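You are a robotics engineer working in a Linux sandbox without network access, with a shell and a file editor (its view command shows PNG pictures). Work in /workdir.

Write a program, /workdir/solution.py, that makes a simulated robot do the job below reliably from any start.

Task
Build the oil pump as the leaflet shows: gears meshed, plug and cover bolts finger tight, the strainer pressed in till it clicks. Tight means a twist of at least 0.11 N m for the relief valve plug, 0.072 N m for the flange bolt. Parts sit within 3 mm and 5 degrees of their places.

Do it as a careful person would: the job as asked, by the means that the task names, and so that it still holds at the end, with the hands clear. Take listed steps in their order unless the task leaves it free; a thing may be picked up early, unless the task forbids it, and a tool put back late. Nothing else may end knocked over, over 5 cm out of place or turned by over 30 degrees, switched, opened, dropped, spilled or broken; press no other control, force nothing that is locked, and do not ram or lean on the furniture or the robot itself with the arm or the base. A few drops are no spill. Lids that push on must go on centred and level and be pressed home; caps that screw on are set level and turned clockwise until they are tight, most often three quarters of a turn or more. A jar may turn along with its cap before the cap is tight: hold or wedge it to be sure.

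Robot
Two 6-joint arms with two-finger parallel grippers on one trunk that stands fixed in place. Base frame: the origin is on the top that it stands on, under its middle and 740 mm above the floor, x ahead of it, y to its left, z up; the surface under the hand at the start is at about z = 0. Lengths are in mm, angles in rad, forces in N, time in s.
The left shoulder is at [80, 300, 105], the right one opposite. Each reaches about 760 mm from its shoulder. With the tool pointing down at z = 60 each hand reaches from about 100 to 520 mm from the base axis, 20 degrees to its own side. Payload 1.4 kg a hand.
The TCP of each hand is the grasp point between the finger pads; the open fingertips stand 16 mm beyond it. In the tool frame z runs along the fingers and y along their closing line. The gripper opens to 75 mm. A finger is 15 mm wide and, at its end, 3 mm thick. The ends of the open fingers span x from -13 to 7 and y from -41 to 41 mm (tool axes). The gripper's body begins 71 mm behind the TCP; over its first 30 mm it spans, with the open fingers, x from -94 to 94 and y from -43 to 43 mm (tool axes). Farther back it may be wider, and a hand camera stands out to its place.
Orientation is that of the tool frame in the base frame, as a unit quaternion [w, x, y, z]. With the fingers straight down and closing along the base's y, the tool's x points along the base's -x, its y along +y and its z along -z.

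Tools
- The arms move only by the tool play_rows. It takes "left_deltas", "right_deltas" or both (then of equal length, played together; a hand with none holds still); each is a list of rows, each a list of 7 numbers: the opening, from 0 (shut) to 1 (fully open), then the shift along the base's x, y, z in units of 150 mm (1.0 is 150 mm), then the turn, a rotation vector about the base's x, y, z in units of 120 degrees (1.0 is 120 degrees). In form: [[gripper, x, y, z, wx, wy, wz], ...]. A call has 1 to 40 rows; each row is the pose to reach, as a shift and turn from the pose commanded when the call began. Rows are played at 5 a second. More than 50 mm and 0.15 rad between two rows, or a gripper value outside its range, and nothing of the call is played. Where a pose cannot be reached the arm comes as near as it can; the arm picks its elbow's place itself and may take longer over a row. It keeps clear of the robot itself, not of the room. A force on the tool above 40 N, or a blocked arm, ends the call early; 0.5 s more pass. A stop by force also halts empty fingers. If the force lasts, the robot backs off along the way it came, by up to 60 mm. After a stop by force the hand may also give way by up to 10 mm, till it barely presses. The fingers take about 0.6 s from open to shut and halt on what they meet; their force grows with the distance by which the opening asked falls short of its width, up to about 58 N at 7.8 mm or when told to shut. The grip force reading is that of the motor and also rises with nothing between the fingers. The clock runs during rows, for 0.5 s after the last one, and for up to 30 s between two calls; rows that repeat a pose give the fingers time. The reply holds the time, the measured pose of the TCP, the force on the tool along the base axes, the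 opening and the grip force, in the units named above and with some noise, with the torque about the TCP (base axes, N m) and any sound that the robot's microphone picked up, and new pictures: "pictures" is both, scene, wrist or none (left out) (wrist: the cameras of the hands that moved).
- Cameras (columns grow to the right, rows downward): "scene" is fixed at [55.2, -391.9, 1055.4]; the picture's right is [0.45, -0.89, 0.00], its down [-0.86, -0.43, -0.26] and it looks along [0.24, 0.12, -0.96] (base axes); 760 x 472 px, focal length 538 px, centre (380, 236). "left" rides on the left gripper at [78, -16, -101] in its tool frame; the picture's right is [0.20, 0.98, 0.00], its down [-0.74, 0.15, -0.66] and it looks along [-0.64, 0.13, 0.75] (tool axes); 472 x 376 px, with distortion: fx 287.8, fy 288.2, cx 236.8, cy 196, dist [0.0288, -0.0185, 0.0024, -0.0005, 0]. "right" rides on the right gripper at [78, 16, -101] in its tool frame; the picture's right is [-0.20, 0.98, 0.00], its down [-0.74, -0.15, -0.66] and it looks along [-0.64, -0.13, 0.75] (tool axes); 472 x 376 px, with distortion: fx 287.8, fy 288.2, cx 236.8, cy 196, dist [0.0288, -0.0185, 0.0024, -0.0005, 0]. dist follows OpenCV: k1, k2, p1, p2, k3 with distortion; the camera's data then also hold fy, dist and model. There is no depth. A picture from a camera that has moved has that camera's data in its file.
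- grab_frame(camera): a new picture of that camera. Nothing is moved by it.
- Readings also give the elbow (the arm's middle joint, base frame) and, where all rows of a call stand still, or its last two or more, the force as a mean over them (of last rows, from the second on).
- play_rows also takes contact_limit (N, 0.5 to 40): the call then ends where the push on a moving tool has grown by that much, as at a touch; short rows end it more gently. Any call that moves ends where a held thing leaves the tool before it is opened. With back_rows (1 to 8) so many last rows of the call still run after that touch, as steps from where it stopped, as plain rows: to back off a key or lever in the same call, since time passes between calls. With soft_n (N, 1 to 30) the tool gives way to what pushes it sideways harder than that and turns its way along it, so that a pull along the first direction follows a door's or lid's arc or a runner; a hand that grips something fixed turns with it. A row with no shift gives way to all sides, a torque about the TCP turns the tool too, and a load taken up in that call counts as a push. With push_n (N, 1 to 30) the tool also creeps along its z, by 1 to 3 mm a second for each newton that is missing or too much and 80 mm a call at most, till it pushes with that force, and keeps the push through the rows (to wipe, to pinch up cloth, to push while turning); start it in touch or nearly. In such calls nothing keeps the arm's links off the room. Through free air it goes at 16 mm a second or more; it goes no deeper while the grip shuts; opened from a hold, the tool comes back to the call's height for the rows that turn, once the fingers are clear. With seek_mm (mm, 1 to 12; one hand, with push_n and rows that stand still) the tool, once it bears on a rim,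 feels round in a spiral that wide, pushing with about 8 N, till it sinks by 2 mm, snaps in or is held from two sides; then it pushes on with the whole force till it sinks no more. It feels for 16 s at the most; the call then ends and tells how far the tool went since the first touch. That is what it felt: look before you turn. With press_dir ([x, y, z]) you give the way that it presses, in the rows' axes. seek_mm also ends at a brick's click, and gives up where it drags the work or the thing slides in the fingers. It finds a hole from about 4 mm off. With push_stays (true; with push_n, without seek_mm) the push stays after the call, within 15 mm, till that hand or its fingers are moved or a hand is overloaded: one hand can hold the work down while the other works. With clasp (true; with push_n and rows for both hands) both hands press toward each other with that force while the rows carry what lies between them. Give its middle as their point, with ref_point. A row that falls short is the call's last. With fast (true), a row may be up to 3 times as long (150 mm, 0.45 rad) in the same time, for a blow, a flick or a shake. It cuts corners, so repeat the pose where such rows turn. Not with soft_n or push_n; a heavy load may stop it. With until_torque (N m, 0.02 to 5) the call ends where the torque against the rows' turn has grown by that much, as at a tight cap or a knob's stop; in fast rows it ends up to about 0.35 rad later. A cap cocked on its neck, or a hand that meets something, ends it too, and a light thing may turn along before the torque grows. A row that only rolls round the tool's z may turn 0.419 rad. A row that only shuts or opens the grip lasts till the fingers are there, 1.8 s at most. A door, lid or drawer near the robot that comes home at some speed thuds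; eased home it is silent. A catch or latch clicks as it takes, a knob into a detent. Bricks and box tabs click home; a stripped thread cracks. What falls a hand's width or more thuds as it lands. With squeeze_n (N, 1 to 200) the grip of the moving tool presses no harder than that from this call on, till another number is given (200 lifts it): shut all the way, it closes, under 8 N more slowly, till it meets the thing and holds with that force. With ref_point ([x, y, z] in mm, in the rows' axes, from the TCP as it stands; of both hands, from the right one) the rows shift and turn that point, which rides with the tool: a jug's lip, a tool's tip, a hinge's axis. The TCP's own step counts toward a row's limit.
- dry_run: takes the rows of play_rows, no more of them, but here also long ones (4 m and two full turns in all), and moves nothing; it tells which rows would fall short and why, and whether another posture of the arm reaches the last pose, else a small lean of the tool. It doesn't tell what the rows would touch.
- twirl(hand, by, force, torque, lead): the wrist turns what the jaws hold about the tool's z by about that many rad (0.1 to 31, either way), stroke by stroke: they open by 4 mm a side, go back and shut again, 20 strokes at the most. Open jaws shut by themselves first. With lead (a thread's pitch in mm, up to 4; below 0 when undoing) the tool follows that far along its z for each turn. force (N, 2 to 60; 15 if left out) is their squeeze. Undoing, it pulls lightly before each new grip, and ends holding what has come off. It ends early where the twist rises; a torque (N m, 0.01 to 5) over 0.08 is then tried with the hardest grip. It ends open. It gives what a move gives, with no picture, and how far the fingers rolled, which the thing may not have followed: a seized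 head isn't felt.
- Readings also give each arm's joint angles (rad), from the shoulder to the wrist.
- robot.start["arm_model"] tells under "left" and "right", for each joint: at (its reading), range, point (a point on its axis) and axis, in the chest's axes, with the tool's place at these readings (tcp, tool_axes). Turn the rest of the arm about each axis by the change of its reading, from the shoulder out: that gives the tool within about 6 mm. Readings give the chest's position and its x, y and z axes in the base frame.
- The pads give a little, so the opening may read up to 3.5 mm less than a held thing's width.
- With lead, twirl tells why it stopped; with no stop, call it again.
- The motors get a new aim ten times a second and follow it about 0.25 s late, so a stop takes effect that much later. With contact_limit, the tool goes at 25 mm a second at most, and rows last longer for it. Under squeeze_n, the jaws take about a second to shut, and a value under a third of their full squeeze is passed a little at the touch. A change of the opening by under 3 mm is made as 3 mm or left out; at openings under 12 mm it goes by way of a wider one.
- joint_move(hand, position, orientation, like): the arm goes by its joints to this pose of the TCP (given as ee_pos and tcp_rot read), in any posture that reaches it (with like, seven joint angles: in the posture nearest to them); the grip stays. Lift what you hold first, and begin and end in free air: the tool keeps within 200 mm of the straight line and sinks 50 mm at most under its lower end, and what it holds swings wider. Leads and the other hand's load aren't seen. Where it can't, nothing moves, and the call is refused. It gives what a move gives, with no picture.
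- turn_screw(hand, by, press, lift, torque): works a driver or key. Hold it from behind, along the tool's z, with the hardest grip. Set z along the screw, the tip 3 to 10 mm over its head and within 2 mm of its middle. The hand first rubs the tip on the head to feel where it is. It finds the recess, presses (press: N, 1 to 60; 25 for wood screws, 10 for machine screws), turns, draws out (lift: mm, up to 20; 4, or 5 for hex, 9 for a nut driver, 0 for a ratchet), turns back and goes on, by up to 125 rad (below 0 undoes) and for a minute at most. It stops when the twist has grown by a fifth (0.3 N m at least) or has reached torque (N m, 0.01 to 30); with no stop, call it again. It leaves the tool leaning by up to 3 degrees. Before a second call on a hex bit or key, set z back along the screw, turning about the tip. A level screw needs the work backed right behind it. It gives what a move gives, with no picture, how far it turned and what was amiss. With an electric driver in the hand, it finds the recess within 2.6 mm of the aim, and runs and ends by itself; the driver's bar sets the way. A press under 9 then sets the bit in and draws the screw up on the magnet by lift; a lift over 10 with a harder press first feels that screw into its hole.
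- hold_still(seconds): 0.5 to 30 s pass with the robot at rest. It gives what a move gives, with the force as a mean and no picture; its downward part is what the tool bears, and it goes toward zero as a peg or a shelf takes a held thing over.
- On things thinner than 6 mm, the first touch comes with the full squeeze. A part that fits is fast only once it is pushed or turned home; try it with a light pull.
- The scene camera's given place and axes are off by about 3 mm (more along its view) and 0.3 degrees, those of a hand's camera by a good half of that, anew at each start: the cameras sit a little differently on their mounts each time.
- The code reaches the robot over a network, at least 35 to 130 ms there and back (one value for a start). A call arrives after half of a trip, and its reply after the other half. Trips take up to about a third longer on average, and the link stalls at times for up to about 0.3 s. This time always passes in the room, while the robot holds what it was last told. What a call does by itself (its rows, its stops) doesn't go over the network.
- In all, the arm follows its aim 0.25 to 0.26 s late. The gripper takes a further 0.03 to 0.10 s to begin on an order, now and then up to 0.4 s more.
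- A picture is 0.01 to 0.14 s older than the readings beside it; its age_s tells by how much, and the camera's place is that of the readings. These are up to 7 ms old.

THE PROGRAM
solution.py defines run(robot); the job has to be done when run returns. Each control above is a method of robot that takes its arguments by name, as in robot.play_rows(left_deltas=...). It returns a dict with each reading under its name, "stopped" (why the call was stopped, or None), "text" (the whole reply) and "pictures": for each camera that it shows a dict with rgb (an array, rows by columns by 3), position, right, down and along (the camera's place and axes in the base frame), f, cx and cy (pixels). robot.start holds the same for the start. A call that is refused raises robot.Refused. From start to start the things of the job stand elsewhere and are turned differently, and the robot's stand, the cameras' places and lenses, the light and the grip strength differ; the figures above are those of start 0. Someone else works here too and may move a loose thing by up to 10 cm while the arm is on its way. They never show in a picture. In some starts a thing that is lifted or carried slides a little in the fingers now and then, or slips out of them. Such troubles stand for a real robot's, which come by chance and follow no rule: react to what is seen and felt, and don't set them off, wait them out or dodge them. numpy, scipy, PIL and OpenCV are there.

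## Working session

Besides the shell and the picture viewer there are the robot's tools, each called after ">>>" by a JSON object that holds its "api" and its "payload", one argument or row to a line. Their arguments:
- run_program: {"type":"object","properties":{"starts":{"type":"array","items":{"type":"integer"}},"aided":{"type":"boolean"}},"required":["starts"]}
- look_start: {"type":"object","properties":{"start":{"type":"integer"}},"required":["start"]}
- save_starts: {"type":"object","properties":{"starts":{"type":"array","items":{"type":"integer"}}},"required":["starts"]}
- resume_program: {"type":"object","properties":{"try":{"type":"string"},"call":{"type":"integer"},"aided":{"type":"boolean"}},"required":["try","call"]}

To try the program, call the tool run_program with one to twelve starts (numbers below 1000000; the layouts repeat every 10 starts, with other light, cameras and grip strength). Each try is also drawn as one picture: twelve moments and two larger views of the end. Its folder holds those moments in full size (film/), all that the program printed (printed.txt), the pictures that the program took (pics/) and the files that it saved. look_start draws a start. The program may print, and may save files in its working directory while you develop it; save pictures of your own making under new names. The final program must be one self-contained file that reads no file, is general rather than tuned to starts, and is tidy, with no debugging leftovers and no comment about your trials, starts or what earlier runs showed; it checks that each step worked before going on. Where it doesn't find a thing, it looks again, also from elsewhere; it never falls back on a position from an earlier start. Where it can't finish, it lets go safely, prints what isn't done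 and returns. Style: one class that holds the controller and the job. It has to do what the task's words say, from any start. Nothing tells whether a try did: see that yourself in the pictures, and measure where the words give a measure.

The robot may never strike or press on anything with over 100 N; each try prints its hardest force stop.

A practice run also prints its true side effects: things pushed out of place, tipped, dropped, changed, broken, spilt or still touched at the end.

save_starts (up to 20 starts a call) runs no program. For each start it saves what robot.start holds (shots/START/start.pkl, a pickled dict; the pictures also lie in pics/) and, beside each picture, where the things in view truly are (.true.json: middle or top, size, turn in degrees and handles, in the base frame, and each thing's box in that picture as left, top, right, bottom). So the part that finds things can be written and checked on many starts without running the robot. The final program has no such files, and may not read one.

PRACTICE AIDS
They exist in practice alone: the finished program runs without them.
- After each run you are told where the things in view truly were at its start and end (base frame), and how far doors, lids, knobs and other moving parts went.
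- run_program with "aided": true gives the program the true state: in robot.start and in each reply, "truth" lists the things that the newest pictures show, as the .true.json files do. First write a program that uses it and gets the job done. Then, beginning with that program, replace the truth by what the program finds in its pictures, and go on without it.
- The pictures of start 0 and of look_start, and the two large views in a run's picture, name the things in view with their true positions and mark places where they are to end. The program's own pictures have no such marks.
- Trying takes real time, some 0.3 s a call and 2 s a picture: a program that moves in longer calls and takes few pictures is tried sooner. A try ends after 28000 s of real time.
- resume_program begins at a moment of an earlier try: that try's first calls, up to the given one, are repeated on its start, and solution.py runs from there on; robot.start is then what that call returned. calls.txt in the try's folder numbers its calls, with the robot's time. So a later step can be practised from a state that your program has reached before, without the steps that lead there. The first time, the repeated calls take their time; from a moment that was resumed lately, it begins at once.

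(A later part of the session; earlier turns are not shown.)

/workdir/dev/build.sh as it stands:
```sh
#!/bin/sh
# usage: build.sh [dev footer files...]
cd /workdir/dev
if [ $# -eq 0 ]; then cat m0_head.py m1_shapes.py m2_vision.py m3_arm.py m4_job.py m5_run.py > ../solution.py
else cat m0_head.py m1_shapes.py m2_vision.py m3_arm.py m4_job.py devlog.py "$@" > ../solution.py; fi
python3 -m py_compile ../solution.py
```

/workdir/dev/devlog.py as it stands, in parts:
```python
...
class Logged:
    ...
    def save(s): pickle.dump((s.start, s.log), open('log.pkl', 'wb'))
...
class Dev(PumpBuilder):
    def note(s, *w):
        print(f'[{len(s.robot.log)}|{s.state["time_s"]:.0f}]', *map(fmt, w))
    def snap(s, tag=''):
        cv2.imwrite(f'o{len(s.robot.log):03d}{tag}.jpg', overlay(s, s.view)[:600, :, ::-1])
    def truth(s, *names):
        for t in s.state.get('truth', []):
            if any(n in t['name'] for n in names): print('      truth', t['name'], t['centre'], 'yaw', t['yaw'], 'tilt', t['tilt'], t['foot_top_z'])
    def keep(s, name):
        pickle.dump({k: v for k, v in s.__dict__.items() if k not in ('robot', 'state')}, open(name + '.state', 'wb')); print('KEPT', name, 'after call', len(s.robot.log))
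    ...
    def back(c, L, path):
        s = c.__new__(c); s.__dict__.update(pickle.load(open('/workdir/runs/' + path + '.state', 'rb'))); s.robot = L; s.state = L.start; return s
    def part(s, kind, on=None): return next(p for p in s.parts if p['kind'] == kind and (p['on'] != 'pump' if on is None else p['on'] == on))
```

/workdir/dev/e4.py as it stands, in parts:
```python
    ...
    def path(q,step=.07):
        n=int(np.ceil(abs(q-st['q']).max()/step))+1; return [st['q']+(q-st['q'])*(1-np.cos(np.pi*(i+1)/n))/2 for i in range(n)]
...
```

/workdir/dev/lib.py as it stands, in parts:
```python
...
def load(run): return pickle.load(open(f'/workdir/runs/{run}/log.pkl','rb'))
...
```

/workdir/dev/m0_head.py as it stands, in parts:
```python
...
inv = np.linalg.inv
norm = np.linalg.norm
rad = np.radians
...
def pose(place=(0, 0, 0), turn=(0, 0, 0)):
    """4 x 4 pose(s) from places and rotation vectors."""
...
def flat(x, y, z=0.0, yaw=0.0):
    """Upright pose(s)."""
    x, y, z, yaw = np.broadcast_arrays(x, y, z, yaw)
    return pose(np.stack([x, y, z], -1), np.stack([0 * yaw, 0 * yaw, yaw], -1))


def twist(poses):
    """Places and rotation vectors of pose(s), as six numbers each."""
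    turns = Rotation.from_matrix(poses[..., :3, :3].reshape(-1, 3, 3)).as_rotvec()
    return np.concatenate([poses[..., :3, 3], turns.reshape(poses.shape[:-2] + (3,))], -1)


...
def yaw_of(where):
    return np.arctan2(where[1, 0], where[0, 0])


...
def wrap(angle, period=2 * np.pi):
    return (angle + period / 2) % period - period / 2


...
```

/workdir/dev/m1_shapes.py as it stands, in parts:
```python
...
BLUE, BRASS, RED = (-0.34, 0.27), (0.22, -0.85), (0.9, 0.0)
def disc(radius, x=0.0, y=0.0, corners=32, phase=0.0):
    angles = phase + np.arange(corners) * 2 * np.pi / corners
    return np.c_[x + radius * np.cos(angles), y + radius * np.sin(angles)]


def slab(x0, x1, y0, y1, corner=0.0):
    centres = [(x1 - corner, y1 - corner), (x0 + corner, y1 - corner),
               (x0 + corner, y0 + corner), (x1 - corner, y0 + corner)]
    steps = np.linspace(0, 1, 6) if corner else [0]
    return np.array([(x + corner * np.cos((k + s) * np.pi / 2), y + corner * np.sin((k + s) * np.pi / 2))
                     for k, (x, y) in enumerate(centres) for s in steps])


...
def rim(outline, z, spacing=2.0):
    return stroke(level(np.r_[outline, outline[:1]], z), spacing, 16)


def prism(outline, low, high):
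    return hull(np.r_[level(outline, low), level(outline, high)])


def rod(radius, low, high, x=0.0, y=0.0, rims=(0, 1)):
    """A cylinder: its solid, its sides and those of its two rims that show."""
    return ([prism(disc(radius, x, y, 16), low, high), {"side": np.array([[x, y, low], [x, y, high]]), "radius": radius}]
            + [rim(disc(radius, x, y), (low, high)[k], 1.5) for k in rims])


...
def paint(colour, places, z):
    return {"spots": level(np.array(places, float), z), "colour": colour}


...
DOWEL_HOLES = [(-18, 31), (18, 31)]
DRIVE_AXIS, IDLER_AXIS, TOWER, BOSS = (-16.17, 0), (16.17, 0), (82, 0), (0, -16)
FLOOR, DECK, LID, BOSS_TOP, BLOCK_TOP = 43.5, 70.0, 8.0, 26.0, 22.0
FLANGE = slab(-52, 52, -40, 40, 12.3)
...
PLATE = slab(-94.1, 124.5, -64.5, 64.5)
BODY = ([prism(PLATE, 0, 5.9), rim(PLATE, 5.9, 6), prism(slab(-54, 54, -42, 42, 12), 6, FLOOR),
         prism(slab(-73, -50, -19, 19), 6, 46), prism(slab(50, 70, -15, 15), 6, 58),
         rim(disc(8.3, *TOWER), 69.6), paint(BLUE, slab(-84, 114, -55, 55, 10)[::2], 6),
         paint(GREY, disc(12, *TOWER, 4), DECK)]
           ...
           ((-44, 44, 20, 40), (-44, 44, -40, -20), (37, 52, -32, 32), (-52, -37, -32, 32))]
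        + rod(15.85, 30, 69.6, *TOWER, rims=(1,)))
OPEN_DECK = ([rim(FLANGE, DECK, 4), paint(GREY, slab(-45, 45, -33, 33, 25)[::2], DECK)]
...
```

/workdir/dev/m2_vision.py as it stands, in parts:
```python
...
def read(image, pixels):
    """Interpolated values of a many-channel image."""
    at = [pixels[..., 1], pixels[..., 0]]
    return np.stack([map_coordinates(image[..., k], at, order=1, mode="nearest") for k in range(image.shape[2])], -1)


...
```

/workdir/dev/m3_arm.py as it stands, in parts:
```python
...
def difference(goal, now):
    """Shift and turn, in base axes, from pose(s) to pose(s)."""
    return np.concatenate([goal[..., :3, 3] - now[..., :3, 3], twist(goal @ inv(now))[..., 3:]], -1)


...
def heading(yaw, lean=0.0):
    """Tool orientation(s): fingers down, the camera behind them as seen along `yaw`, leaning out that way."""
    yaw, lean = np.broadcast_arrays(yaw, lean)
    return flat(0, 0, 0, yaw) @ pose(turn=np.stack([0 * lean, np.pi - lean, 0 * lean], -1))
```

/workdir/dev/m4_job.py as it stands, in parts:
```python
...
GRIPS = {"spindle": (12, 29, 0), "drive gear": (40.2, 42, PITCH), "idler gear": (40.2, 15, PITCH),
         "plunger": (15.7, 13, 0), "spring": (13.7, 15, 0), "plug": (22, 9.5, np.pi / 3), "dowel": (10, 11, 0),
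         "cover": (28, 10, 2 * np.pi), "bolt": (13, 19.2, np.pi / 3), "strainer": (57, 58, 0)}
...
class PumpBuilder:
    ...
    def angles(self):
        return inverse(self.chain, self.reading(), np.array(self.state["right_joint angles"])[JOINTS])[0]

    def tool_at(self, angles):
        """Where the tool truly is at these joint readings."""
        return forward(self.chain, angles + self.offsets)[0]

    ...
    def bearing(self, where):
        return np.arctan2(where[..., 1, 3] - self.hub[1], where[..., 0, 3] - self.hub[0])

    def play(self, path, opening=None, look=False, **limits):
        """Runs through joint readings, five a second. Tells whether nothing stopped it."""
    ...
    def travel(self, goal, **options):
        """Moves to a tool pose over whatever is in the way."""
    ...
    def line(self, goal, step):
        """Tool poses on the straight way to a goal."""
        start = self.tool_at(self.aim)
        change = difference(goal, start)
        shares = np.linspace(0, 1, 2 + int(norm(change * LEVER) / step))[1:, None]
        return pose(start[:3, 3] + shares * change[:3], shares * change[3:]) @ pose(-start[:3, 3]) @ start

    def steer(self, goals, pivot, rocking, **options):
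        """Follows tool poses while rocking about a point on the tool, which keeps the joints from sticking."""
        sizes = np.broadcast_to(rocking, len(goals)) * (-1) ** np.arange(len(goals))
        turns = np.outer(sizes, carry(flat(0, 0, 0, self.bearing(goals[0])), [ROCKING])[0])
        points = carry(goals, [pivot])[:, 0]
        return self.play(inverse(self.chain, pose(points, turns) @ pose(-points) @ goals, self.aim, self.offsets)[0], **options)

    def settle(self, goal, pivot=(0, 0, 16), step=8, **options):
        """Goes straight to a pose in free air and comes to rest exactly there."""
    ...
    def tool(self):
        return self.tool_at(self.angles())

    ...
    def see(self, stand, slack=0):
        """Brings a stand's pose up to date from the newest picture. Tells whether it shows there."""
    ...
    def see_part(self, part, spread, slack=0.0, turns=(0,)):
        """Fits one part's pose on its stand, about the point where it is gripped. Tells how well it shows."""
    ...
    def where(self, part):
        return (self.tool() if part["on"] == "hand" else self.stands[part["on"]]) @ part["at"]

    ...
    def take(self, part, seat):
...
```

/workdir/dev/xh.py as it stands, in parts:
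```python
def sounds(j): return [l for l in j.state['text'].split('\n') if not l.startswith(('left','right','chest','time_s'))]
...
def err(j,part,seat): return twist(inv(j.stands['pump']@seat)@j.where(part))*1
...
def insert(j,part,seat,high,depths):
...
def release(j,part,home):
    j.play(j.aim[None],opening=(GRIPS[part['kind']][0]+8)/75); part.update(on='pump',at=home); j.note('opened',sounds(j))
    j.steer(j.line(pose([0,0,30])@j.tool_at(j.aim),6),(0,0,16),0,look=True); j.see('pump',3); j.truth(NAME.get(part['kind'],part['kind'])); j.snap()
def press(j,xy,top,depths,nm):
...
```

View /workdir/v/a.png

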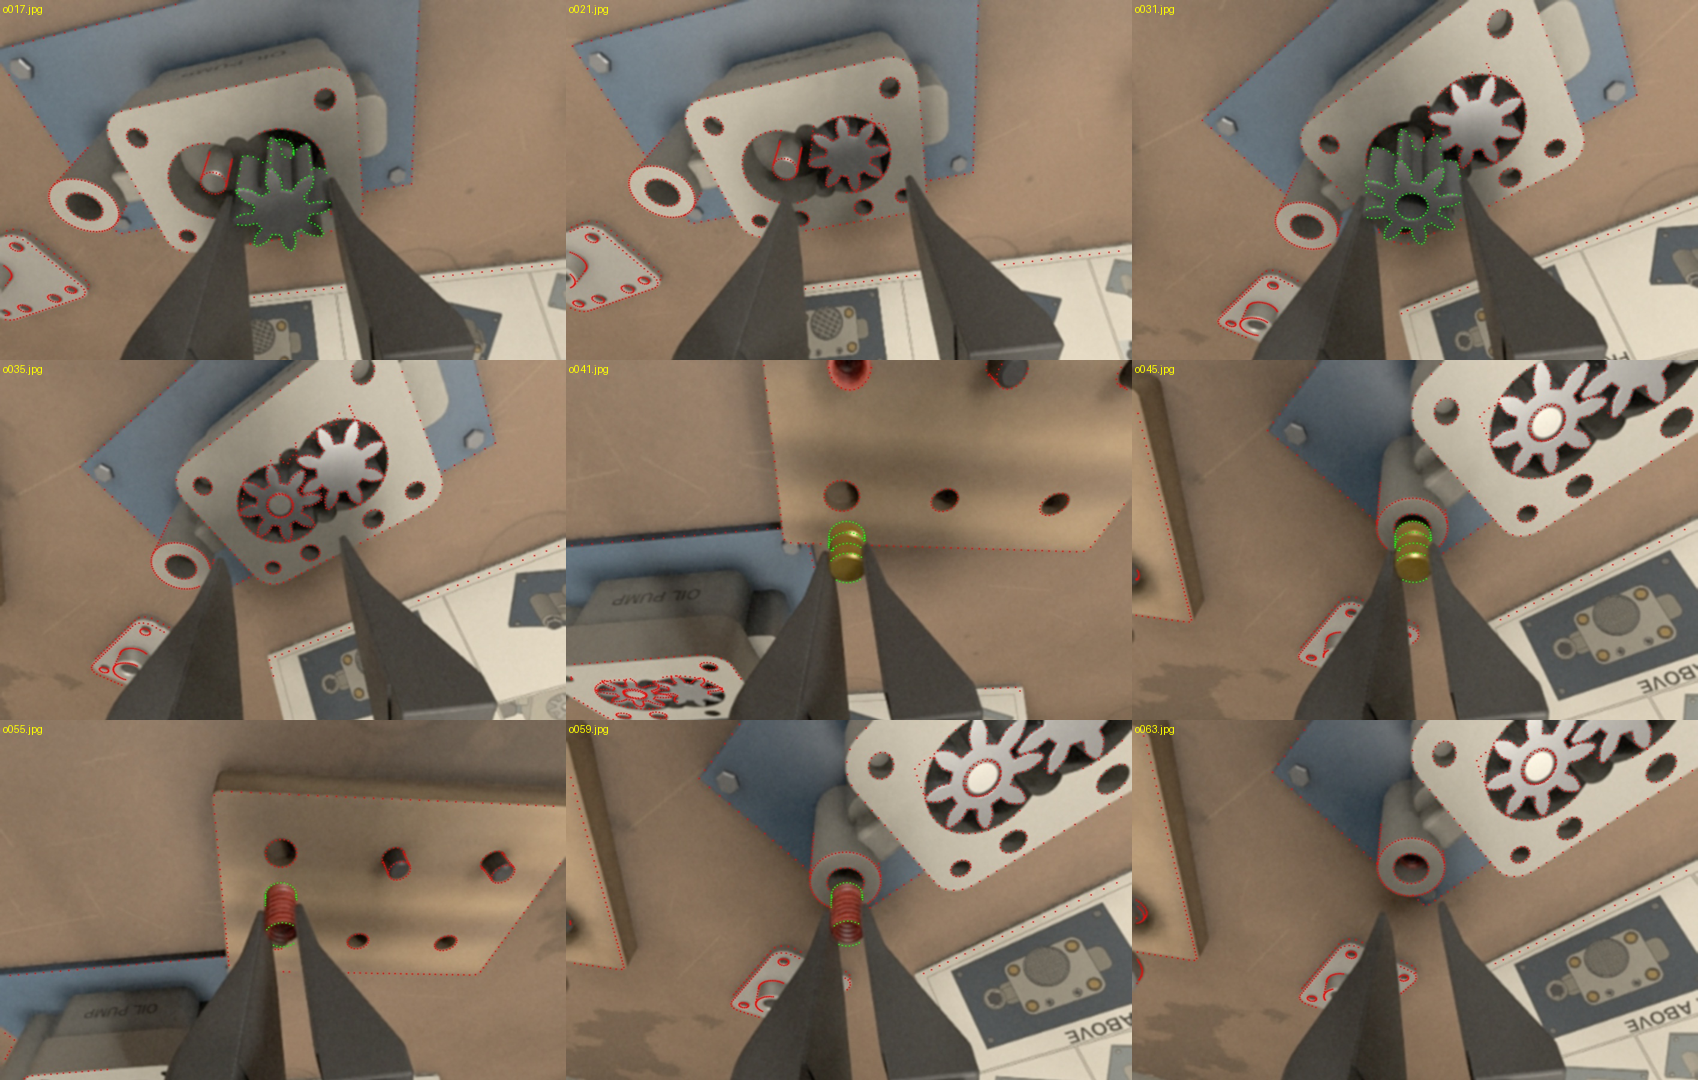

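```bash
cd /workdir/dev; python3 - <<'EOF'
import re
s=open('m1_shapes.py').read()
s=s.replace("= 43.5, 70.0, 8.0, 26.0, 22.0","= 46.0, 72.0, 8.0, 26.0, 22.0")
s=s.replace("prism(PLATE, 0, 5.9), rim(PLATE, 5.9, 6), prism(slab(-54, 54, -42, 42, 12), 6, FLOOR)","prism(PLATE, 0, 7.9), rim(PLATE, 7.9, 6), prism(slab(-54, 54, -42, 42, 12), 8, FLOOR)")
s=s.replace("prism(slab(-73, -50, -19, 19), 6, 46), prism(slab(50, 70, -15, 15), 6, 58)","prism(slab(-73, -50, -19, 19), 8, 48), prism(slab(50, 70, -15, 15), 8, 60)")
s=s.replace("rim(disc(8.3, *TOWER), 69.6), paint(BLUE, slab(-84, 114, -55, 55, 10)[::2], 6)","rim(disc(8.3, *TOWER), 71.6), paint(BLUE, slab(-84, 114, -55, 55, 10)[::2], 8)")
s=s.replace("rod(15.85, 30, 69.6,","rod(15.85, 32, 71.6,")
open('m1_shapes.py','w').write(s)
s=open('devlog.py').read()
s=s.replace("s.state = L.start; return s","""s.state = L.start
        if path[:3] in ('008', '009'):
            s.stands['pump'] = s.stands['pump'] @ pose([0, 0, -2]); s.bench -= 2
            for p in s.parts:
                if p['on'] == 'pump': p['at'][2, 3] = {'spindle': 28, 'drive gear': 18, 'idler gear': 46, 'plunger': 15, 'spring': 37}[p['kind']]
        return s""")
open('devlog.py','w').write(s)
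EOF
cat >> xh.py <<'EOF'
def regrip(j,part,spin=0):
    kind=part['kind']; w,h,period=GRIPS[kind]; W=j.where(part)
    turn=wrap(j.bearing(W)+spin-yaw_of(W),period); turn=j.bearing(W)+spin-yaw_of(W)-turn
    goal=lambda z: pose([0,0,z])@j.where(part)@pose([0,0,h])@heading(turn)@pose([0,0,-16])
    j.travel(goal(25),opening=(w+10)/75); j.settle(goal(14),look=True); j.see('pump',3); j.snap()
    j.settle(goal(0),step=4,look=True); j.see('pump'); j.note('regrip',difference(j.tool(),goal(0))); j.snap()
def tw(j,nm,**k):
    j.state=j.robot.twirl(hand='right',**k); j.aim=j.angles(); j.opening=j.state['right_gripper_width']/75
    j.note('twirl',k,sounds(j),j.state['right_force'],j.state['right_wrist_torque'],j.state['right_gripper_width'],j.state['right_joint angles'][6])
    j.play(j.aim[None],look=True); j.see('pump',3); j.truth(nm); j.snap()
EOF
cat > x4.py <<'EOF'
def run(robot):
    L=Logged(robot); j=Dev.back(L,'009_start0/f')
    try:
        p=j.part('plug'); seat=flat(*TOWER,DECK); j.take(p,seat); j.snap(); j.truth('plug')
        s=insert(j,p,seat,0,(2,5,8,11)); j.keep('g0'); z=err(j,p,s)[2]; release(j,p,pose([0,0,z])@s); j.see_part(p,[.3,.3,1,.003,.003,1],turns=np.linspace(-.5,.5,13)); j.keep('g')
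        regrip(j,p); j.keep('h')
        tw(j,'plug',by=3.0,lead=1.5,torque=0.15)
    finally: L.save()
EOF
./build.sh xh.py x4.py; cat ../runs/009_start0/calls.txt | tail -2
```

```text
92 255.8 s play_rows
93 257.5 s play_rows
```

>>> {"api": "resume_program", "payload": {
  "try": "009_start0",
  "call": 93,
  "aided": true
}}

```text
start 0: the program ran to its end; ended at 335 s after 20 calls; force stops 0; side effects: pump plug is still touched; picture: runs/010_start0/film.png
truly, at the start (base frame, mm): idler spindle middle [186.0, -94.0, 30.0], turned -53.0 degrees; drive gear middle [153.0, -50.0, 33.0], turned -53.0 degrees; idler gear middle [225.0, 8.0, 13.0], turned -65.0 degrees; relief plunger middle [216.0, -134.0, 25.0], turned -53.0 degrees; relief spring middle [170.0, -169.0, 25.0], turned -53.0 degrees; pump cover middle [601.0, -254.0, 13.0], turned -34.0 degrees; dowel middle [107.0, -85.0, 24.0], turned -53.0 degrees; dowel middle [137.0, -125.0, 24.0], turned -53.0 degrees; relief valve plug middle [411.0, -375.0, 27.0], turned -14.0 degrees; oil strainer middle [493.0, -398.0, 44.0], turned -14.0 degrees; flange bolt middle [387.0, -428.0, 25.0], turned -14.0 degrees; flange bolt middle [426.0, -438.0, 25.0], turned 3.0 degrees; flange bolt middle [465.0, -448.0, 25.0], turned 20.0 degrees; flange bolt middle [504.0, -457.0, 25.0], turned 37.0 degrees; bolt block middle [453.0, -411.0, 11.0], turned -14.0 degrees; pump leaflet middle [499.0, 80.0, 133.0], turned -47.0 degrees
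truly, at the end (base frame, mm): idler spindle middle [375.0, -164.0, 50.0], turned -90.0 degrees; drive gear middle [353.0, -140.0, 45.0], turned -90.0 degrees; idler gear middle [375.0, -164.0, 59.0], turned -111.0 degrees; relief spring middle [422.0, -209.0, 50.0], turned -90.0 degrees; pump cover middle [601.0, -254.0, 13.0], turned -34.0 degrees; dowel middle [107.0, -84.0, 24.0], turned -53.0 degrees; dowel middle [137.0, -124.0, 24.0], turned -53.0 degrees; relief valve plug middle [422.0, -210.0, 81.0], turned -106.0 degrees; oil strainer middle [493.0, -398.0, 44.0], turned -14.0 degrees; flange bolt middle [387.0, -428.0, 25.0], turned -14.0 degrees; flange bolt middle [426.0, -438.0, 25.0], turned 3.0 degrees; flange bolt middle [465.0, -448.0, 25.0], turned 20.0 degrees; flange bolt middle [504.0, -457.0, 25.0], turned 37.0 degrees; bolt block middle [454.0, -411.0, 11.0], turned -14.0 degrees; pump leaflet middle [499.0, 80.0, 133.0], turned -47.0 degrees; wide parts block middle [161.0, -106.0, 11.0], turned -53.0 degrees
 0.28  0.2  -0.24]
[4|269] shut 21.00 58.20 [ 0.72 -0.52  1.89  0.14 -0.07 -0.21]
[4|269] part plug 0.93 [ 0.57 -0.71  0.02 -0.05  0.13  0.87]
[6|272] part plug 0.77 [ 0.22 -0.14 -0.12 -0.18 -0.25  0.15]
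      truth relief valve plug [414.0, -374.0, 56.0] yaw -14.0 tilt 1 [46.0, 66.0]
[6|272] spin 60.00 0.24
[7|276] see pump 0.88 [ 2.85  1.21 -2.21 -0.02 -0.56  0.03]
[7|276] part plug 0.73 [ 0.18 -0.03 -0.15 -0.14 -0.14 -0.22]
[8|279] see pump 0.87 [-2.53 -0.4   1.32 -0.07  0.28  0.09]
[8|279] part plug 0.75 [ 0.14 -0.04 -0.13 -0.11 -0.32  0.26]
[8|279] hover [ 4.64 -0.79  3.32 -0.24 -0.97  0.22]
[9|282] see pump 0.85 [ 0.4  -0.48 -0.08 -0.01  0.09 -0.12]
[9|282] part plug 0.78 [ 0.94 -0.13 -0.08 -0.17 -0.42 -0.22]
[9|282] hover [ 0.59 -0.43  2.62 -0.46 -0.52 -0.14]
[10|285] see pump 0.85 [-0.42  0.27  0.46  0.1  -0.    0.01]
[10|285] depth 2 [ 1.23 -0.32 -1.65 -0.16 -0.22 -0.13] [-2.9, -1.2, -1.3] []
      truth relief valve plug [422.0, -210.0, 82.0] yaw -16.0 tilt 0 [72.0, 92.0]
[11|287] see pump 0.86 [-0.04 -0.33 -0.55 -0.04  0.16 -0.14]
[11|287] depth 5 [ 1.36 -0.27 -1.77 -0.07 -0.52 -0.09] [-0.2, 0.3, 5.6] []
      truth relief valve plug [422.0, -210.0, 82.0] yaw -16.0 tilt 0 [72.0, 92.0]
[12|290] see pump 0.86 [-0.13 -0.38 -0.49 -0.02  0.17 -0.1 ]
[12|290] depth 8 [ 1.51 -0.24 -1.89  0.07 -1.07 -0.09] [-6.4, -0.2, 7.8] []
      truth relief valve plug [422.0, -210.0, 82.0] yaw -16.0 tilt 0 [72.0, 92.0]
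[13|292] see pump 0.86 [-0.4  -0.15 -0.68 -0.12  0.03  0.07]
[13|292] depth 11 [ 1.57 -0.23 -2.2   0.14 -1.35 -0.16] [0.5, 0.2, 17.9] []
      truth relief valve plug [422.0, -210.0, 82.0] yaw -16.0 tilt 0 [72.0, 92.0]
KEPT g0 after call 13
[14|294] opened []
[15|295] see pump 0.81 [ 0.18 -0.01 -0.2  -0.17  0.1   0.04]
      truth relief valve plug [422.0, -210.0, 82.0] yaw -16.0 tilt 0 [72.0, 92.0]
[15|295] part plug 0.83 [ 0.48  0.01  0.72  0.    0.06 -0.26]
KEPT g after call 15
[17|300] see pump 0.87 [ 0.09  0.69 -0.04 -0.05 -0.    0.19]
[18|303] see pump 0.84 [-0.5  -0.57  0.02 -0.03 -0.    0.05]
[18|303] regrip [-0.13  0.26 -1.27  0.02  0.24  0.07]
KEPT h after call 18
   [19] STOP the arm has no room for the strokes
[19|334] twirl {'by': 3.0, 'lead': 1.5, 'torque': 0.15} ['fingers rolled: 1.798', 'strokes: 5', 'stopped: the arm has no room for the strokes'] [6.1, 0.0, 1.7] [-0.1, 0.08, 0.08] 24.50 1.93
[20|335] see pump 0.80 [ 1.18  1.5  -0.56 -0.05 -0.11  0.15]
      truth relief valve plug [422.0, -210.0, 81.0] yaw -106.0 tilt 0 [71.0, 91.0]
```

```bash
cd /workdir/dev; cat >> xh.py <<'EOF'
def upright_grip(j,part,turn,z=0): return pose([0,0,z])@j.where(part)@pose([0,0,GRIPS[part['kind']][1]])@heading(turn)@pose([-1.5,0,-16])
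def stroke_(j,part,nm,lead,torque,sweep_=rad(120),look=True):
    kind=part['kind']; w,h,period=GRIPS[kind]; W=j.where(part)
    want=j.bearing(W)+sweep_/2-yaw_of(W); turn=want-wrap(want,period)
    now=wrap(yaw_of(inv(W)@j.tool_at(j.aim))-np.pi-turn)
    back=np.array([upright_grip(j,part,turn+a) for a in np.linspace(now,0,2+int(abs(now)/.13))[1:]])
    j.steer(back,(0,0,16),0.0,opening=(w*1.16+7)/75)
    j.settle(back[-1],look=True); j.see('pump'); sh=j.see_part(part,[.3,.3,1.5,.003,.003,1],turns=np.linspace(-.2,.2,5))
    j.note('at',twist(part['at']),'grip err',twist(inv(upright_grip(j,part,turn))@j.tool()))
    j.settle(upright_grip(j,part,turn))
    j.play(j.aim[None],opening=0.0); y0=yaw_of(j.tool()); t0=j.state['right_wrist_torque'][2]; wd=j.state['right_gripper_width']
    A=np.linspace(0,sweep_,1+int(np.ceil(sweep_/.13)))[1:]
    goals=np.array([upright_grip(j,part,turn-a,-lead*a/2/np.pi) for a in A])
    ok=j.steer(goals,(0,0,16),0.0,until_torque=torque,look=True); d=wrap(yaw_of(j.tool())-y0); j.see('pump',2)
    part['at']=part['at']@flat(0,0,lead*d/2/np.pi,d)
    j.note('stroke',np.degrees(d),'w',wd,j.state['right_gripper_width'],'tq',t0,j.state['right_wrist_torque'][2],j.state['right_force'],'lag',np.degrees(j.aim[5]-j.angles()[5]),sounds(j)); j.truth(nm); j.snap()
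    j.play(j.aim[None],opening=(w*1.16+7)/75)
    return ok
EOF
cat > x5.py <<'EOF'
def run(robot):
    L=Logged(robot); j=Dev.back(L,'010_start0/h'); j.note_all=False
    try:
        p=j.part('plug','pump')
        for k in range(12):
            if not stroke_(j,p,'plug',3.0,0.15): break
        j.keep('i')
    finally: L.save()
EOF
./build.sh xh.py x5.py; python3 - <<'EOF'
import pickle
st,log=pickle.load(open('/workdir/runs/010_start0/log.pkl','rb'))
print(log[-3][2]['right_joint angles']); print(log[-2][2]['text'][-700:])
EOF
```

```text
[0.248, 0.585, 0.0, 1.19, 1.372, 1.595, 0.066]
004]
left_force: [0.8, 0.1, -0.7]
left_wrist_torque: [0.02, 0.03, 0.01]
left_gripper_width: 75.0
left_finger_force: 0.1
left_joint angles: [-0.438, -0.229, 0.0, 2.065, 1.302, 1.56, -0.445]
left_elbow: [24.1, 283.2, 362.0]
right_ee_pos: [426.8, -211.4, 89.0]
right_tcp_rot: [0.006, 0.779, 0.627, -0.013]
right_force: [6.1, 0.0, 1.7]
right_wrist_torque: [-0.1, 0.08, 0.08]
right_gripper_width: 24.5
right_finger_force: 11.4
right_joint angles: [0.138, 0.36, 0.0, 1.538, 1.26, 1.595, 1.925]
right_elbow: [172.0, -283.8, 352.0]
chest position: [0.0, -0.2, 105.2]
chest axes: [[1.0, 0.0, 0.0], [0.0, 1.0, 0.0], [0.0, 0.0, 1.0]]
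fingers rolled: 1.798
strokes: 5
stopped: the arm has no room for the strokes
```

>>> {"api": "resume_program", "payload": {
  "try": "010_start0",
  "call": 111,
  "aided": true
}}

```text
start 0: the program ran to its end; ended at 499 s after 72 calls; force stops 0; side effects: none; picture: runs/011_start0/film.png
truly, at the start (base frame, mm): idler spindle middle [186.0, -94.0, 30.0], turned -53.0 degrees; drive gear middle [153.0, -50.0, 33.0], turned -53.0 degrees; idler gear middle [225.0, 8.0, 13.0], turned -65.0 degrees; relief plunger middle [216.0, -134.0, 25.0], turned -53.0 degrees; relief spring middle [170.0, -169.0, 25.0], turned -53.0 degrees; pump cover middle [601.0, -254.0, 13.0], turned -34.0 degrees; dowel middle [107.0, -85.0, 24.0], turned -53.0 degrees; dowel middle [137.0, -125.0, 24.0], turned -53.0 degrees; relief valve plug middle [411.0, -375.0, 27.0], turned -14.0 degrees; oil strainer middle [493.0, -398.0, 44.0], turned -14.0 degrees; flange bolt middle [387.0, -428.0, 25.0], turned -14.0 degrees; flange bolt middle [426.0, -438.0, 25.0], turned 3.0 degrees; flange bolt middle [465.0, -448.0, 25.0], turned 20.0 degrees; flange bolt middle [504.0, -457.0, 25.0], turned 37.0 degrees; bolt block middle [453.0, -411.0, 11.0], turned -14.0 degrees; pump leaflet middle [499.0, 80.0, 133.0], turned -47.0 degrees
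truly, at the end (base frame, mm): idler spindle middle [375.0, -164.0, 50.0], turned -90.0 degrees; drive gear middle [353.0, -140.0, 45.0], turned -90.0 degrees; idler gear middle [375.0, -164.0, 59.0], turned -111.0 degrees; pump cover middle [601.0, -254.0, 13.0], turned -34.0 degrees; dowel middle [107.0, -84.0, 24.0], turned -53.0 degrees; dowel middle [137.0, -124.0, 24.0], turned -53.0 degrees; relief valve plug middle [422.0, -210.0, 76.0], turned 5.0 degrees; oil strainer middle [493.0, -398.0, 44.0], turned -14.0 degrees; flange bolt middle [387.0, -428.0, 25.0], turned -14.0 degrees; flange bolt middle [426.0, -438.0, 25.0], turned 3.0 degrees; flange bolt middle [465.0, -448.0, 25.0], turned 20.0 degrees; flange bolt middle [504.0, -457.0, 25.0], turned 37.0 degrees; bolt block middle [454.0, -411.0, 11.0], turned -14.0 degrees; pump leaflet middle [499.0, 80.0, 133.0], turned -47.0 degrees; wide parts block middle [161.0, -106.0, 11.0], turned -53.0 degrees
.56]
[41|415] see pump 0.82 [-0.14  1.59 -0.51 -0.15  0.04 -1.05]
[41|415] stroke -117.84 w 20.90 20.90 tq 0.05 0.09 [5.7, 0.7, 2.8] lag 2.19 []
      truth relief valve plug [422.0, -210.0, 78.0] yaw -122.0 tilt 0 [68.0, 88.0]
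[44|423] see pump 0.88 [-0.43 -1.76  0.01 -0.21 -0.    1.03]
[44|423] part plug 0.88 [-0.02  0.02  0.39  0.02 -0.01 -0.56]
[44|423] at [ 81.85   0.35  66.89  -0.02  -0.19 -47.6 ] grip err [-0.21 -0.16  0.52  0.01 -0.24  0.52]
[47|432] see pump 0.81 [-0.32  1.53  0.02 -0.12  0.18 -0.72]
[47|432] stroke -118.96 w 20.90 20.90 tq 0.04 0.07 [-1.8, -0.6, -0.7] lag 1.25 []
      truth relief valve plug [422.0, -210.0, 78.0] yaw 119.0 tilt 0 [68.0, 88.0]
[50|440] see pump 0.89 [ 0.19 -0.6  -0.76 -0.3  -0.23  0.95]
[50|440] part plug 0.92 [ 0.04  0.04  0.57 -0.01  0.01  0.68]
[50|440] at [  81.82    0.3    66.47    0.23   -0.16 -165.89] grip err [-0.4  -0.11  0.02 -0.16 -0.39  1.59]
[53|448] see pump 0.81 [ 0.25  1.6   0.12 -0.17  0.2  -1.4 ]
[53|448] stroke -117.86 w 20.90 21.00 tq -0.01 0.07 [4.2, 0.2, -0.2] lag 2.17 []
      truth relief valve plug [422.0, -210.0, 77.0] yaw 2.0 tilt 0 [67.0, 87.0]
[56|456] see pump 0.89 [-0.23 -2.24 -0.72 -0.11 -0.26  1.35]
[56|456] part plug 0.86 [-0.03  0.04  0.41 -0.   -0.01 -0.83]
[56|456] at [81.78  0.28 65.9  -0.18 -0.1  75.44] grip err [-0.84 -0.37 -1.64  0.09 -0.15  0.57]
[59|464] see pump 0.80 [ 0.02  1.59 -0.29 -0.18  0.13 -1.2 ]
[59|464] stroke -117.93 w 20.90 20.90 tq 0.01 0.05 [6.9, 0.5, 2.4] lag 1.91 []
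      truth relief valve plug [422.0, -210.0, 77.0] yaw -117.0 tilt 0 [67.0, 87.0]
[62|472] see pump 0.88 [ 0.06 -1.64 -0.15 -0.16 -0.21  1.19]
[62|472] part plug 0.89 [-0.06  0.04  0.39 -0.01 -0.01 -0.86]
[62|472] at [ 81.76   0.35  65.3   -0.02  -0.2  -43.36] grip err [ 0.26  0.17  0.94 -0.07  0.09  0.31]
[65|482] see pump 0.79 [-0.35  1.86  0.16 -0.08 -0.04 -0.55]
[65|482] stroke -118.43 w 20.90 20.90 tq 0.03 0.10 [6.3, 0.1, -0.8] lag 1.45 []
      truth relief valve plug [422.0, -210.0, 76.0] yaw 124.0 tilt 0 [66.0, 86.0]
[68|490] see pump 0.88 [ 0.46 -1.28 -0.42 -0.25 -0.19  0.64]
[68|490] part plug 0.87 [ 0.11 -0.07  0.46 -0.01  0.   -0.53]
[68|490] at [  81.63    0.38   64.78    0.23   -0.15 -162.33] grip err [-0.77  1.82  0.91 -0.35 -0.25 -0.1 ]
[71|498] see pump 0.76 [-0.52  2.39 -0.03 -0.11  0.12 -1.16]
[71|498] stroke -117.62 w 20.90 21.00 tq -0.01 0.05 [6.2, -1.2, 1.1] lag 2.03 []
      truth relief valve plug [422.0, -210.0, 76.0] yaw 5.0 tilt 0 [66.0, 86.0]
KEPT i after call 72
```

```bash
cd /workdir
cd dev; cat > x6.py <<'EOF'
def run(robot):
    L=Logged(robot); j=Dev.back(L,'011_start0/i')
    try:
        p=j.part('plug','pump')
        for k in range(6):
            if not stroke_(j,p,'plug',1.5,0.15): break
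        j.keep('j')
        j.settle(j.tool_at(j.aim)); j.play(j.aim[None],opening=0.0)
        for k in range(14):
            ax=j.where(p)[:3,3]; g=pose(ax,[0,0,-rad(2 if k<8 else 4)])@pose(-ax)@j.tool_at(j.aim)
            j.steer(np.array([g,g,g]),(0,0,16),0.0,look=True)
            t=[t for t in j.state['truth'] if 'plug' in t['name']][0]
            j.note('step',k,'yaw cmd/read',np.degrees([yaw_of(j.tool_at(j.aim)),yaw_of(j.tool())]),'true',t['yaw'],t['foot_top_z'],'tq',j.state['right_wrist_torque'][2],'w',j.state['right_gripper_width'],sounds(j))
    finally: L.save()
EOF
./build.sh xh.py x6.py
```

```text
(no output)
```

>>> {"api": "resume_program", "payload": {
  "try": "011_start0",
  "call": 183,
  "aided": true
}}

```text
start 0: the program ran to its end; ended at 552 s after 28 calls; force stops 0; side effects: pump plug is still touched; picture: runs/012_start0/film.png
truly, at the start (base frame, mm): idler spindle middle [186.0, -94.0, 30.0], turned -53.0 degrees; drive gear middle [153.0, -50.0, 33.0], turned -53.0 degrees; idler gear middle [225.0, 8.0, 13.0], turned -65.0 degrees; relief plunger middle [216.0, -134.0, 25.0], turned -53.0 degrees; relief spring middle [170.0, -169.0, 25.0], turned -53.0 degrees; pump cover middle [601.0, -254.0, 13.0], turned -34.0 degrees; dowel middle [107.0, -85.0, 24.0], turned -53.0 degrees; dowel middle [137.0, -125.0, 24.0], turned -53.0 degrees; relief valve plug middle [411.0, -375.0, 27.0], turned -14.0 degrees; oil strainer middle [493.0, -398.0, 44.0], turned -14.0 degrees; flange bolt middle [387.0, -428.0, 25.0], turned -14.0 degrees; flange bolt middle [426.0, -438.0, 25.0], turned 3.0 degrees; flange bolt middle [465.0, -448.0, 25.0], turned 20.0 degrees; flange bolt middle [504.0, -457.0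, 25.0], turned 37.0 degrees; bolt block middle [453.0, -411.0, 11.0], turned -14.0 degrees; pump leaflet middle [499.0, 80.0, 133.0], turned -47.0 degrees
truly, at the end (base frame, mm): idler spindle middle [375.0, -164.0, 50.0], turned -90.0 degrees; drive gear middle [353.0, -140.0, 45.0], turned -90.0 degrees; idler gear middle [375.0, -164.0, 59.0], turned -111.0 degrees; pump cover middle [601.0, -254.0, 13.0], turned -34.0 degrees; dowel middle [107.0, -84.0, 24.0], turned -53.0 degrees; dowel middle [137.0, -124.0, 24.0], turned -53.0 degrees; relief valve plug middle [422.0, -210.0, 75.0], turned 112.0 degrees; oil strainer middle [493.0, -398.0, 44.0], turned -14.0 degrees; flange bolt middle [387.0, -428.0, 25.0], turned -14.0 degrees; flange bolt middle [426.0, -438.0, 25.0], turned 3.0 degrees; flange bolt middle [465.0, -448.0, 25.0], turned 20.0 degrees; flange bolt middle [504.0, -457.0, 25.0], turned 37.0 degrees; bolt block middle [454.0, -411.0, 11.0], turned -14.0 degrees; pump leaflet middle [499.0, 80.0, 133.0], turned -47.0 degrees; wide parts block middle [161.0, -106.0, 11.0], turned -53.0 degrees
[2|506] see pump 0.89 [ 0.8  -2.5  -0.48 -0.15 -0.35  1.  ]
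[2|506] part plug 0.86 [ 0.08  0.    0.37 -0.01 -0.01 -0.24]
[2|506] at [81.64  0.45 64.17 -0.19 -0.11 79.83] grip err [-0.86  1.04  0.69 -0.13  0.08  0.92]
[5|514] see pump 0.76 [-0.37  1.72 -0.23 -0.12  0.2  -1.4 ]
[5|514] stroke -117.94 w 20.90 20.90 tq -0.03 0.07 [7.1, 0.5, 5.3] lag 2.01 []
      truth relief valve plug [422.0, -210.0, 75.0] yaw -113.0 tilt 0 [65.0, 85.0]
[8|522] see pump 0.92 [-0.25 -1.78 -0.68 -0.12 -0.15  1.32]
[8|522] part plug 0.89 [ 0.06  0.    0.25 -0.01  0.02  1.1 ]
[8|522] at [ 81.69   0.42  63.93  -0.01  -0.18 -37.01] grip err [-0.45 -0.31 -0.32  0.17  0.14  2.38]
   [11] STOP stopped in row 15 (right hand): the torque grew by the amount asked; the commanded pose is now the measured one
[11|531] see pump 0.72 [-1.15  0.4  -0.37 -0.11  0.15  0.11]
[11|531] stroke -98.67 w 21.00 20.90 tq 0.03 -0.22 [-3.4, 0.9, -0.5] lag 0.00 ['stopped in row 15 (right hand): the torque grew by the amount asked; the commanded pose is now the measured one']
      truth relief valve plug [422.0, -210.0, 75.0] yaw 150.0 tilt 0 [65.0, 85.0]
KEPT j after call 12
[15|537] step 0 yaw cmd/read [ 179.47 -179.4 ] true 150.00 [65.0, 85.0] tq 0.04 w 20.90 []
[16|538] step 1 yaw cmd/read [177.47 178.54] true 148.00 [65.0, 85.0] tq 0.05 w 21.00 []
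[17|539] step 2 yaw cmd/read [175.47 176.59] true 146.00 [65.0, 85.0] tq 0.08 w 21.00 []
[18|540] step 3 yaw cmd/read [173.47 174.86] true 144.00 [65.0, 85.0] tq 0.03 w 21.00 []
[19|542] step 4 yaw cmd/read [171.47 172.45] true 142.00 [65.0, 85.0] tq 0.08 w 21.00 []
[20|543] step 5 yaw cmd/read [169.47 170.72] true 140.00 [65.0, 85.0] tq 0.06 w 21.00 []
[21|544] step 6 yaw cmd/read [167.47 168.52] true 138.00 [65.0, 85.0] tq 0.07 w 21.00 []
[22|545] step 7 yaw cmd/read [165.47 166.56] true 136.00 [65.0, 85.0] tq 0.05 w 20.90 []
[23|546] step 8 yaw cmd/read [161.47 162.72] true 132.00 [65.0, 85.0] tq 0.08 w 20.90 []
[24|548] step 9 yaw cmd/read [157.47 158.61] true 128.00 [65.0, 85.0] tq 0.09 w 20.90 []
[25|549] step 10 yaw cmd/read [153.47 154.71] true 124.00 [65.0, 85.0] tq 0.10 w 20.90 []
[26|550] step 11 yaw cmd/read [149.47 150.07] true 120.00 [65.0, 85.0] tq 0.08 w 20.90 []
[27|551] step 12 yaw cmd/read [145.47 146.56] true 116.00 [65.0, 85.0] tq 0.06 w 20.90 []
[28|552] step 13 yaw cmd/read [141.47 142.42] true 112.00 [65.0, 85.0] tq 0.06 w 20.90 []
```

```bash
cd /workdir/dev; cat >> xh.py <<'EOF'
def steps_(j,p,nm,sizes):
    for k,a in enumerate(sizes):
        ax=j.where(p)[:3,3]; T=j.tool_at(j.aim); n=int(np.ceil(a/7))
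        G=[pose(ax,[0,0,-rad(a*(i+1)/n)])@pose(-ax)@T for i in range(n)]
        y0=yaw_of(j.tool()); j.steer(np.array(G+[G[-1]]*2),(0,0,16),0.0,look=True); p['at']=p['at']@flat(0,0,0,wrap(yaw_of(j.tool())-y0))
        t=[t for t in j.state['truth'] if nm in t['name'] and t['centre'][2]>60 and norm(np.array(t['centre'][:2])-ax[:2])<15][0]
        j.note('step',k,'cmd/read',np.degrees([yaw_of(j.tool_at(j.aim)),yaw_of(j.tool())]),'true',t['yaw'],t['foot_top_z'],'tq',j.state['right_wrist_torque'][2],'F',j.state['right_force'],'w',j.state['right_gripper_width'],'lag6',np.degrees(j.aim[5]-j.angles()[5]),sounds(j))
def regrab(j,part,sweep_=rad(120)):
    kind=part['kind']; w,h,period=GRIPS[kind]; W=j.where(part)
    j.play(j.aim[None],opening=(w*1.16+7)/75)
    want=j.bearing(W)+sweep_/2-yaw_of(W); turn=want-wrap(want,period)
    now=wrap(yaw_of(inv(W)@j.tool_at(j.aim))-np.pi-turn)
    back=np.array([upright_grip(j,part,turn+a) for a in np.linspace(now,0,2+int(abs(now)/.13))[1:]])
    j.steer(back,(0,0,16),0.0); j.settle(back[-1],look=True); j.see('pump'); j.see_part(part,[.3,.3,1.5,.003,.003,1],turns=np.linspace(-.2,.2,5))
    j.settle(upright_grip(j,part,turn)); j.play(j.aim[None],opening=0.0)
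EOF
cat > x7.py <<'EOF'
def run(robot):
    L=Logged(robot); j=Dev.back(L,'012_start0/j')
    try:
        p=j.part('plug','pump')
        regrab(j,p); steps_(j,p,'plug',[40,40,40])
        regrab(j,p); steps_(j,p,'plug',[40,20,20,20,20]); j.play(j.aim[None],opening=32/75); j.keep('k')
        regrab(j,p); steps_(j,p,'plug',[8]*15)
    finally: L.save()
EOF
./build.sh xh.py x7.py
```

```text
(no output)
```

>>> {"api": "resume_program", "payload": {
  "try": "012_start0",
  "call": 195,
  "aided": true
}}

```text
start 0: the program ran to its end; ended at 603 s after 39 calls; force stops 0; side effects: pump plug is still touched; picture: runs/013_start0/film.png
truly, at the start (base frame, mm): idler spindle middle [186.0, -94.0, 30.0], turned -53.0 degrees; drive gear middle [153.0, -50.0, 33.0], turned -53.0 degrees; idler gear middle [225.0, 8.0, 13.0], turned -65.0 degrees; relief plunger middle [216.0, -134.0, 25.0], turned -53.0 degrees; relief spring middle [170.0, -169.0, 25.0], turned -53.0 degrees; pump cover middle [601.0, -254.0, 13.0], turned -34.0 degrees; dowel middle [107.0, -85.0, 24.0], turned -53.0 degrees; dowel middle [137.0, -125.0, 24.0], turned -53.0 degrees; relief valve plug middle [411.0, -375.0, 27.0], turned -14.0 degrees; oil strainer middle [493.0, -398.0, 44.0], turned -14.0 degrees; flange bolt middle [387.0, -428.0, 25.0], turned -14.0 degrees; flange bolt middle [426.0, -438.0, 25.0], turned 3.0 degrees; flange bolt middle [465.0, -448.0, 25.0], turned 20.0 degrees; flange bolt middle [504.0, -457.0, 25.0], turned 37.0 degrees; bolt block middle [453.0, -411.0, 11.0], turned -14.0 degrees; pump leaflet middle [499.0, 80.0, 133.0], turned -47.0 degrees
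truly, at the end (base frame, mm): drive gear middle [353.0, -140.0, 45.0], turned -90.0 degrees; idler gear middle [375.0, -164.0, 59.0], turned -111.0 degrees; pump cover middle [601.0, -254.0, 13.0], turned -34.0 degrees; dowel middle [107.0, -84.0, 24.0], turned -53.0 degrees; dowel middle [137.0, -124.0, 24.0], turned -53.0 degrees; relief valve plug middle [422.0, -210.0, 74.0], turned -40.0 degrees; oil strainer middle [493.0, -398.0, 44.0], turned -14.0 degrees; flange bolt middle [387.0, -428.0, 25.0], turned -14.0 degrees; flange bolt middle [426.0, -438.0, 25.0], turned 3.0 degrees; flange bolt middle [465.0, -448.0, 25.0], turned 20.0 degrees; flange bolt middle [504.0, -457.0, 25.0], turned 37.0 degrees; bolt block middle [454.0, -411.0, 11.0], turned -14.0 degrees; pump leaflet middle [499.0, 80.0, 133.0], turned -47.0 degrees; wide parts block middle [161.0, -106.0, 11.0], turned -53.0 degrees
.00 [65.0, 85.0] tq 0.08 F [-7.6, -2.1, -0.7] w 20.90 lag6 0.80 []
[16|566] step 2 cmd/read [160.57 161.3 ] true 71.00 [65.0, 85.0] tq 0.09 F [7.7, 1.2, 3.3] w 20.90 lag6 0.60 []
[17|568] step 3 cmd/read [140.57 141.8 ] true 52.00 [64.0, 85.0] tq 0.04 F [6.1, -0.4, 2.1] w 20.90 lag6 1.08 []
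[18|569] step 4 cmd/read [120.57 121.69] true 32.00 [64.0, 84.0] tq 0.06 F [6.9, 1.3, 1.5] w 20.90 lag6 0.93 []
KEPT k after call 19
[22|578] see pump 0.91 [-0.58  0.55 -0.4  -0.04 -0.1   0.16]
[22|578] part plug 0.74 [ 0.15  0.1  -0.38 -0.03 -0.    0.78]
[25|583] step 0 cmd/read [-125.75 -124.71] true 25.00 [64.0, 84.0] tq 0.08 F [-6.8, -3.1, -0.5] w 20.90 lag6 0.95 []
[26|584] step 1 cmd/read [-133.75 -132.46] true 17.00 [64.0, 84.0] tq 0.12 F [-7.5, -2.1, -0.1] w 20.90 lag6 1.18 []
[27|586] step 2 cmd/read [-141.75 -140.36] true 9.00 [64.0, 84.0] tq 0.10 F [-7.9, -2.8, 0.3] w 20.90 lag6 1.35 []
[28|587] step 3 cmd/read [-149.75 -148.2 ] true 2.00 [64.0, 84.0] tq 0.16 F [-8.3, -2.4, -0.2] w 20.90 lag6 1.56 []
[29|589] step 4 cmd/read [-157.75 -156.38] true -6.00 [64.0, 84.0] tq 0.16 F [-7.2, -1.8, -0.3] w 20.90 lag6 1.44 []
[30|590] step 5 cmd/read [-165.75 -163.9 ] true -14.00 [64.0, 84.0] tq 0.21 F [-4.7, -1.0, -0.2] w 20.90 lag6 1.80 []
[31|592] step 6 cmd/read [-173.75 -171.94] true -22.00 [64.0, 84.0] tq 0.24 F [7.8, 1.4, 5.2] w 20.90 lag6 1.79 []
[32|593] step 7 cmd/read [ 178.25 -179.51] true -29.00 [64.0, 84.0] tq 0.31 F [7.1, 1.6, 4.3] w 20.90 lag6 2.16 []
[33|594] step 8 cmd/read [170.25 172.8 ] true -37.00 [64.0, 84.0] tq 0.33 F [7.0, 2.0, 4.3] w 20.90 lag6 2.43 []
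[34|596] step 9 cmd/read [162.25 167.24] true -41.00 [64.0, 84.0] tq 0.81 F [7.7, 2.9, 4.8] w 21.10 lag6 4.73 []
[35|597] step 10 cmd/read [154.25 159.8 ] true -41.00 [64.0, 84.0] tq 0.91 F [-4.0, 0.2, -0.1] w 22.10 lag6 5.42 []
[36|598] step 11 cmd/read [146.25 150.65] true -41.00 [64.0, 84.0] tq 0.70 F [6.5, 1.2, 4.6] w 23.20 lag6 4.44 []
[37|600] step 12 cmd/read [138.25 141.3 ] true -41.00 [64.0, 84.0] tq 0.45 F [6.7, 0.3, 4.7] w 23.60 lag6 3.15 []
   [38] STOP stopped in row 3 (right hand): the held thing left the tool; the commanded pose is now the measured one
[38|601] step 13 cmd/read [131.45 131.45] true -40.00 [64.0, 84.0] tq -0.09 F [-1.1, -0.9, -0.4] w 0.00 lag6 0.00 ['stopped in row 3 (right hand): the held thing left the tool; the commanded pose is now the measured one']
[39|603] step 14 cmd/read [123.45 124.72] true -40.00 [64.0, 84.0] tq 0.06 F [7.3, 0.4, 4.3] w 0.00 lag6 1.34 []
```

```bash
cd /workdir
cd dev; cat > x8.py <<'EOF'
def run(robot):
    L=Logged(robot); j=Dev.back(L,'013_start0/k')
    try:
        j.steer(j.line(pose([0,0,30])@j.tool_at(j.aim),6),(0,0,16),0)
        for k,xy in enumerate(DOWEL_HOLES):
            p=j.part('dowel'); seat=flat(*xy,DECK); j.take(p,seat); j.snap()
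            s=insert(j,p,seat,0,(3,6,9) if k else (4,9)); release(j,p,pose([0,0,-12])@s)
            press(j,xy,DECK+9,(3,9,16,22) if k==0 else (8,20),'dowel')
        j.keep('l')
        p=j.part('cover'); seat=flat(0,0,DECK+8); j.take(p,seat); j.snap(); j.truth('cover')
        s=insert(j,p,seat,0,(3,8,14,20)); release(j,p,flat(0,0,DECK)); j.keep('m')
    finally: L.save()
EOF
./build.sh xh.py x8.py
```

```text
(no output)
```

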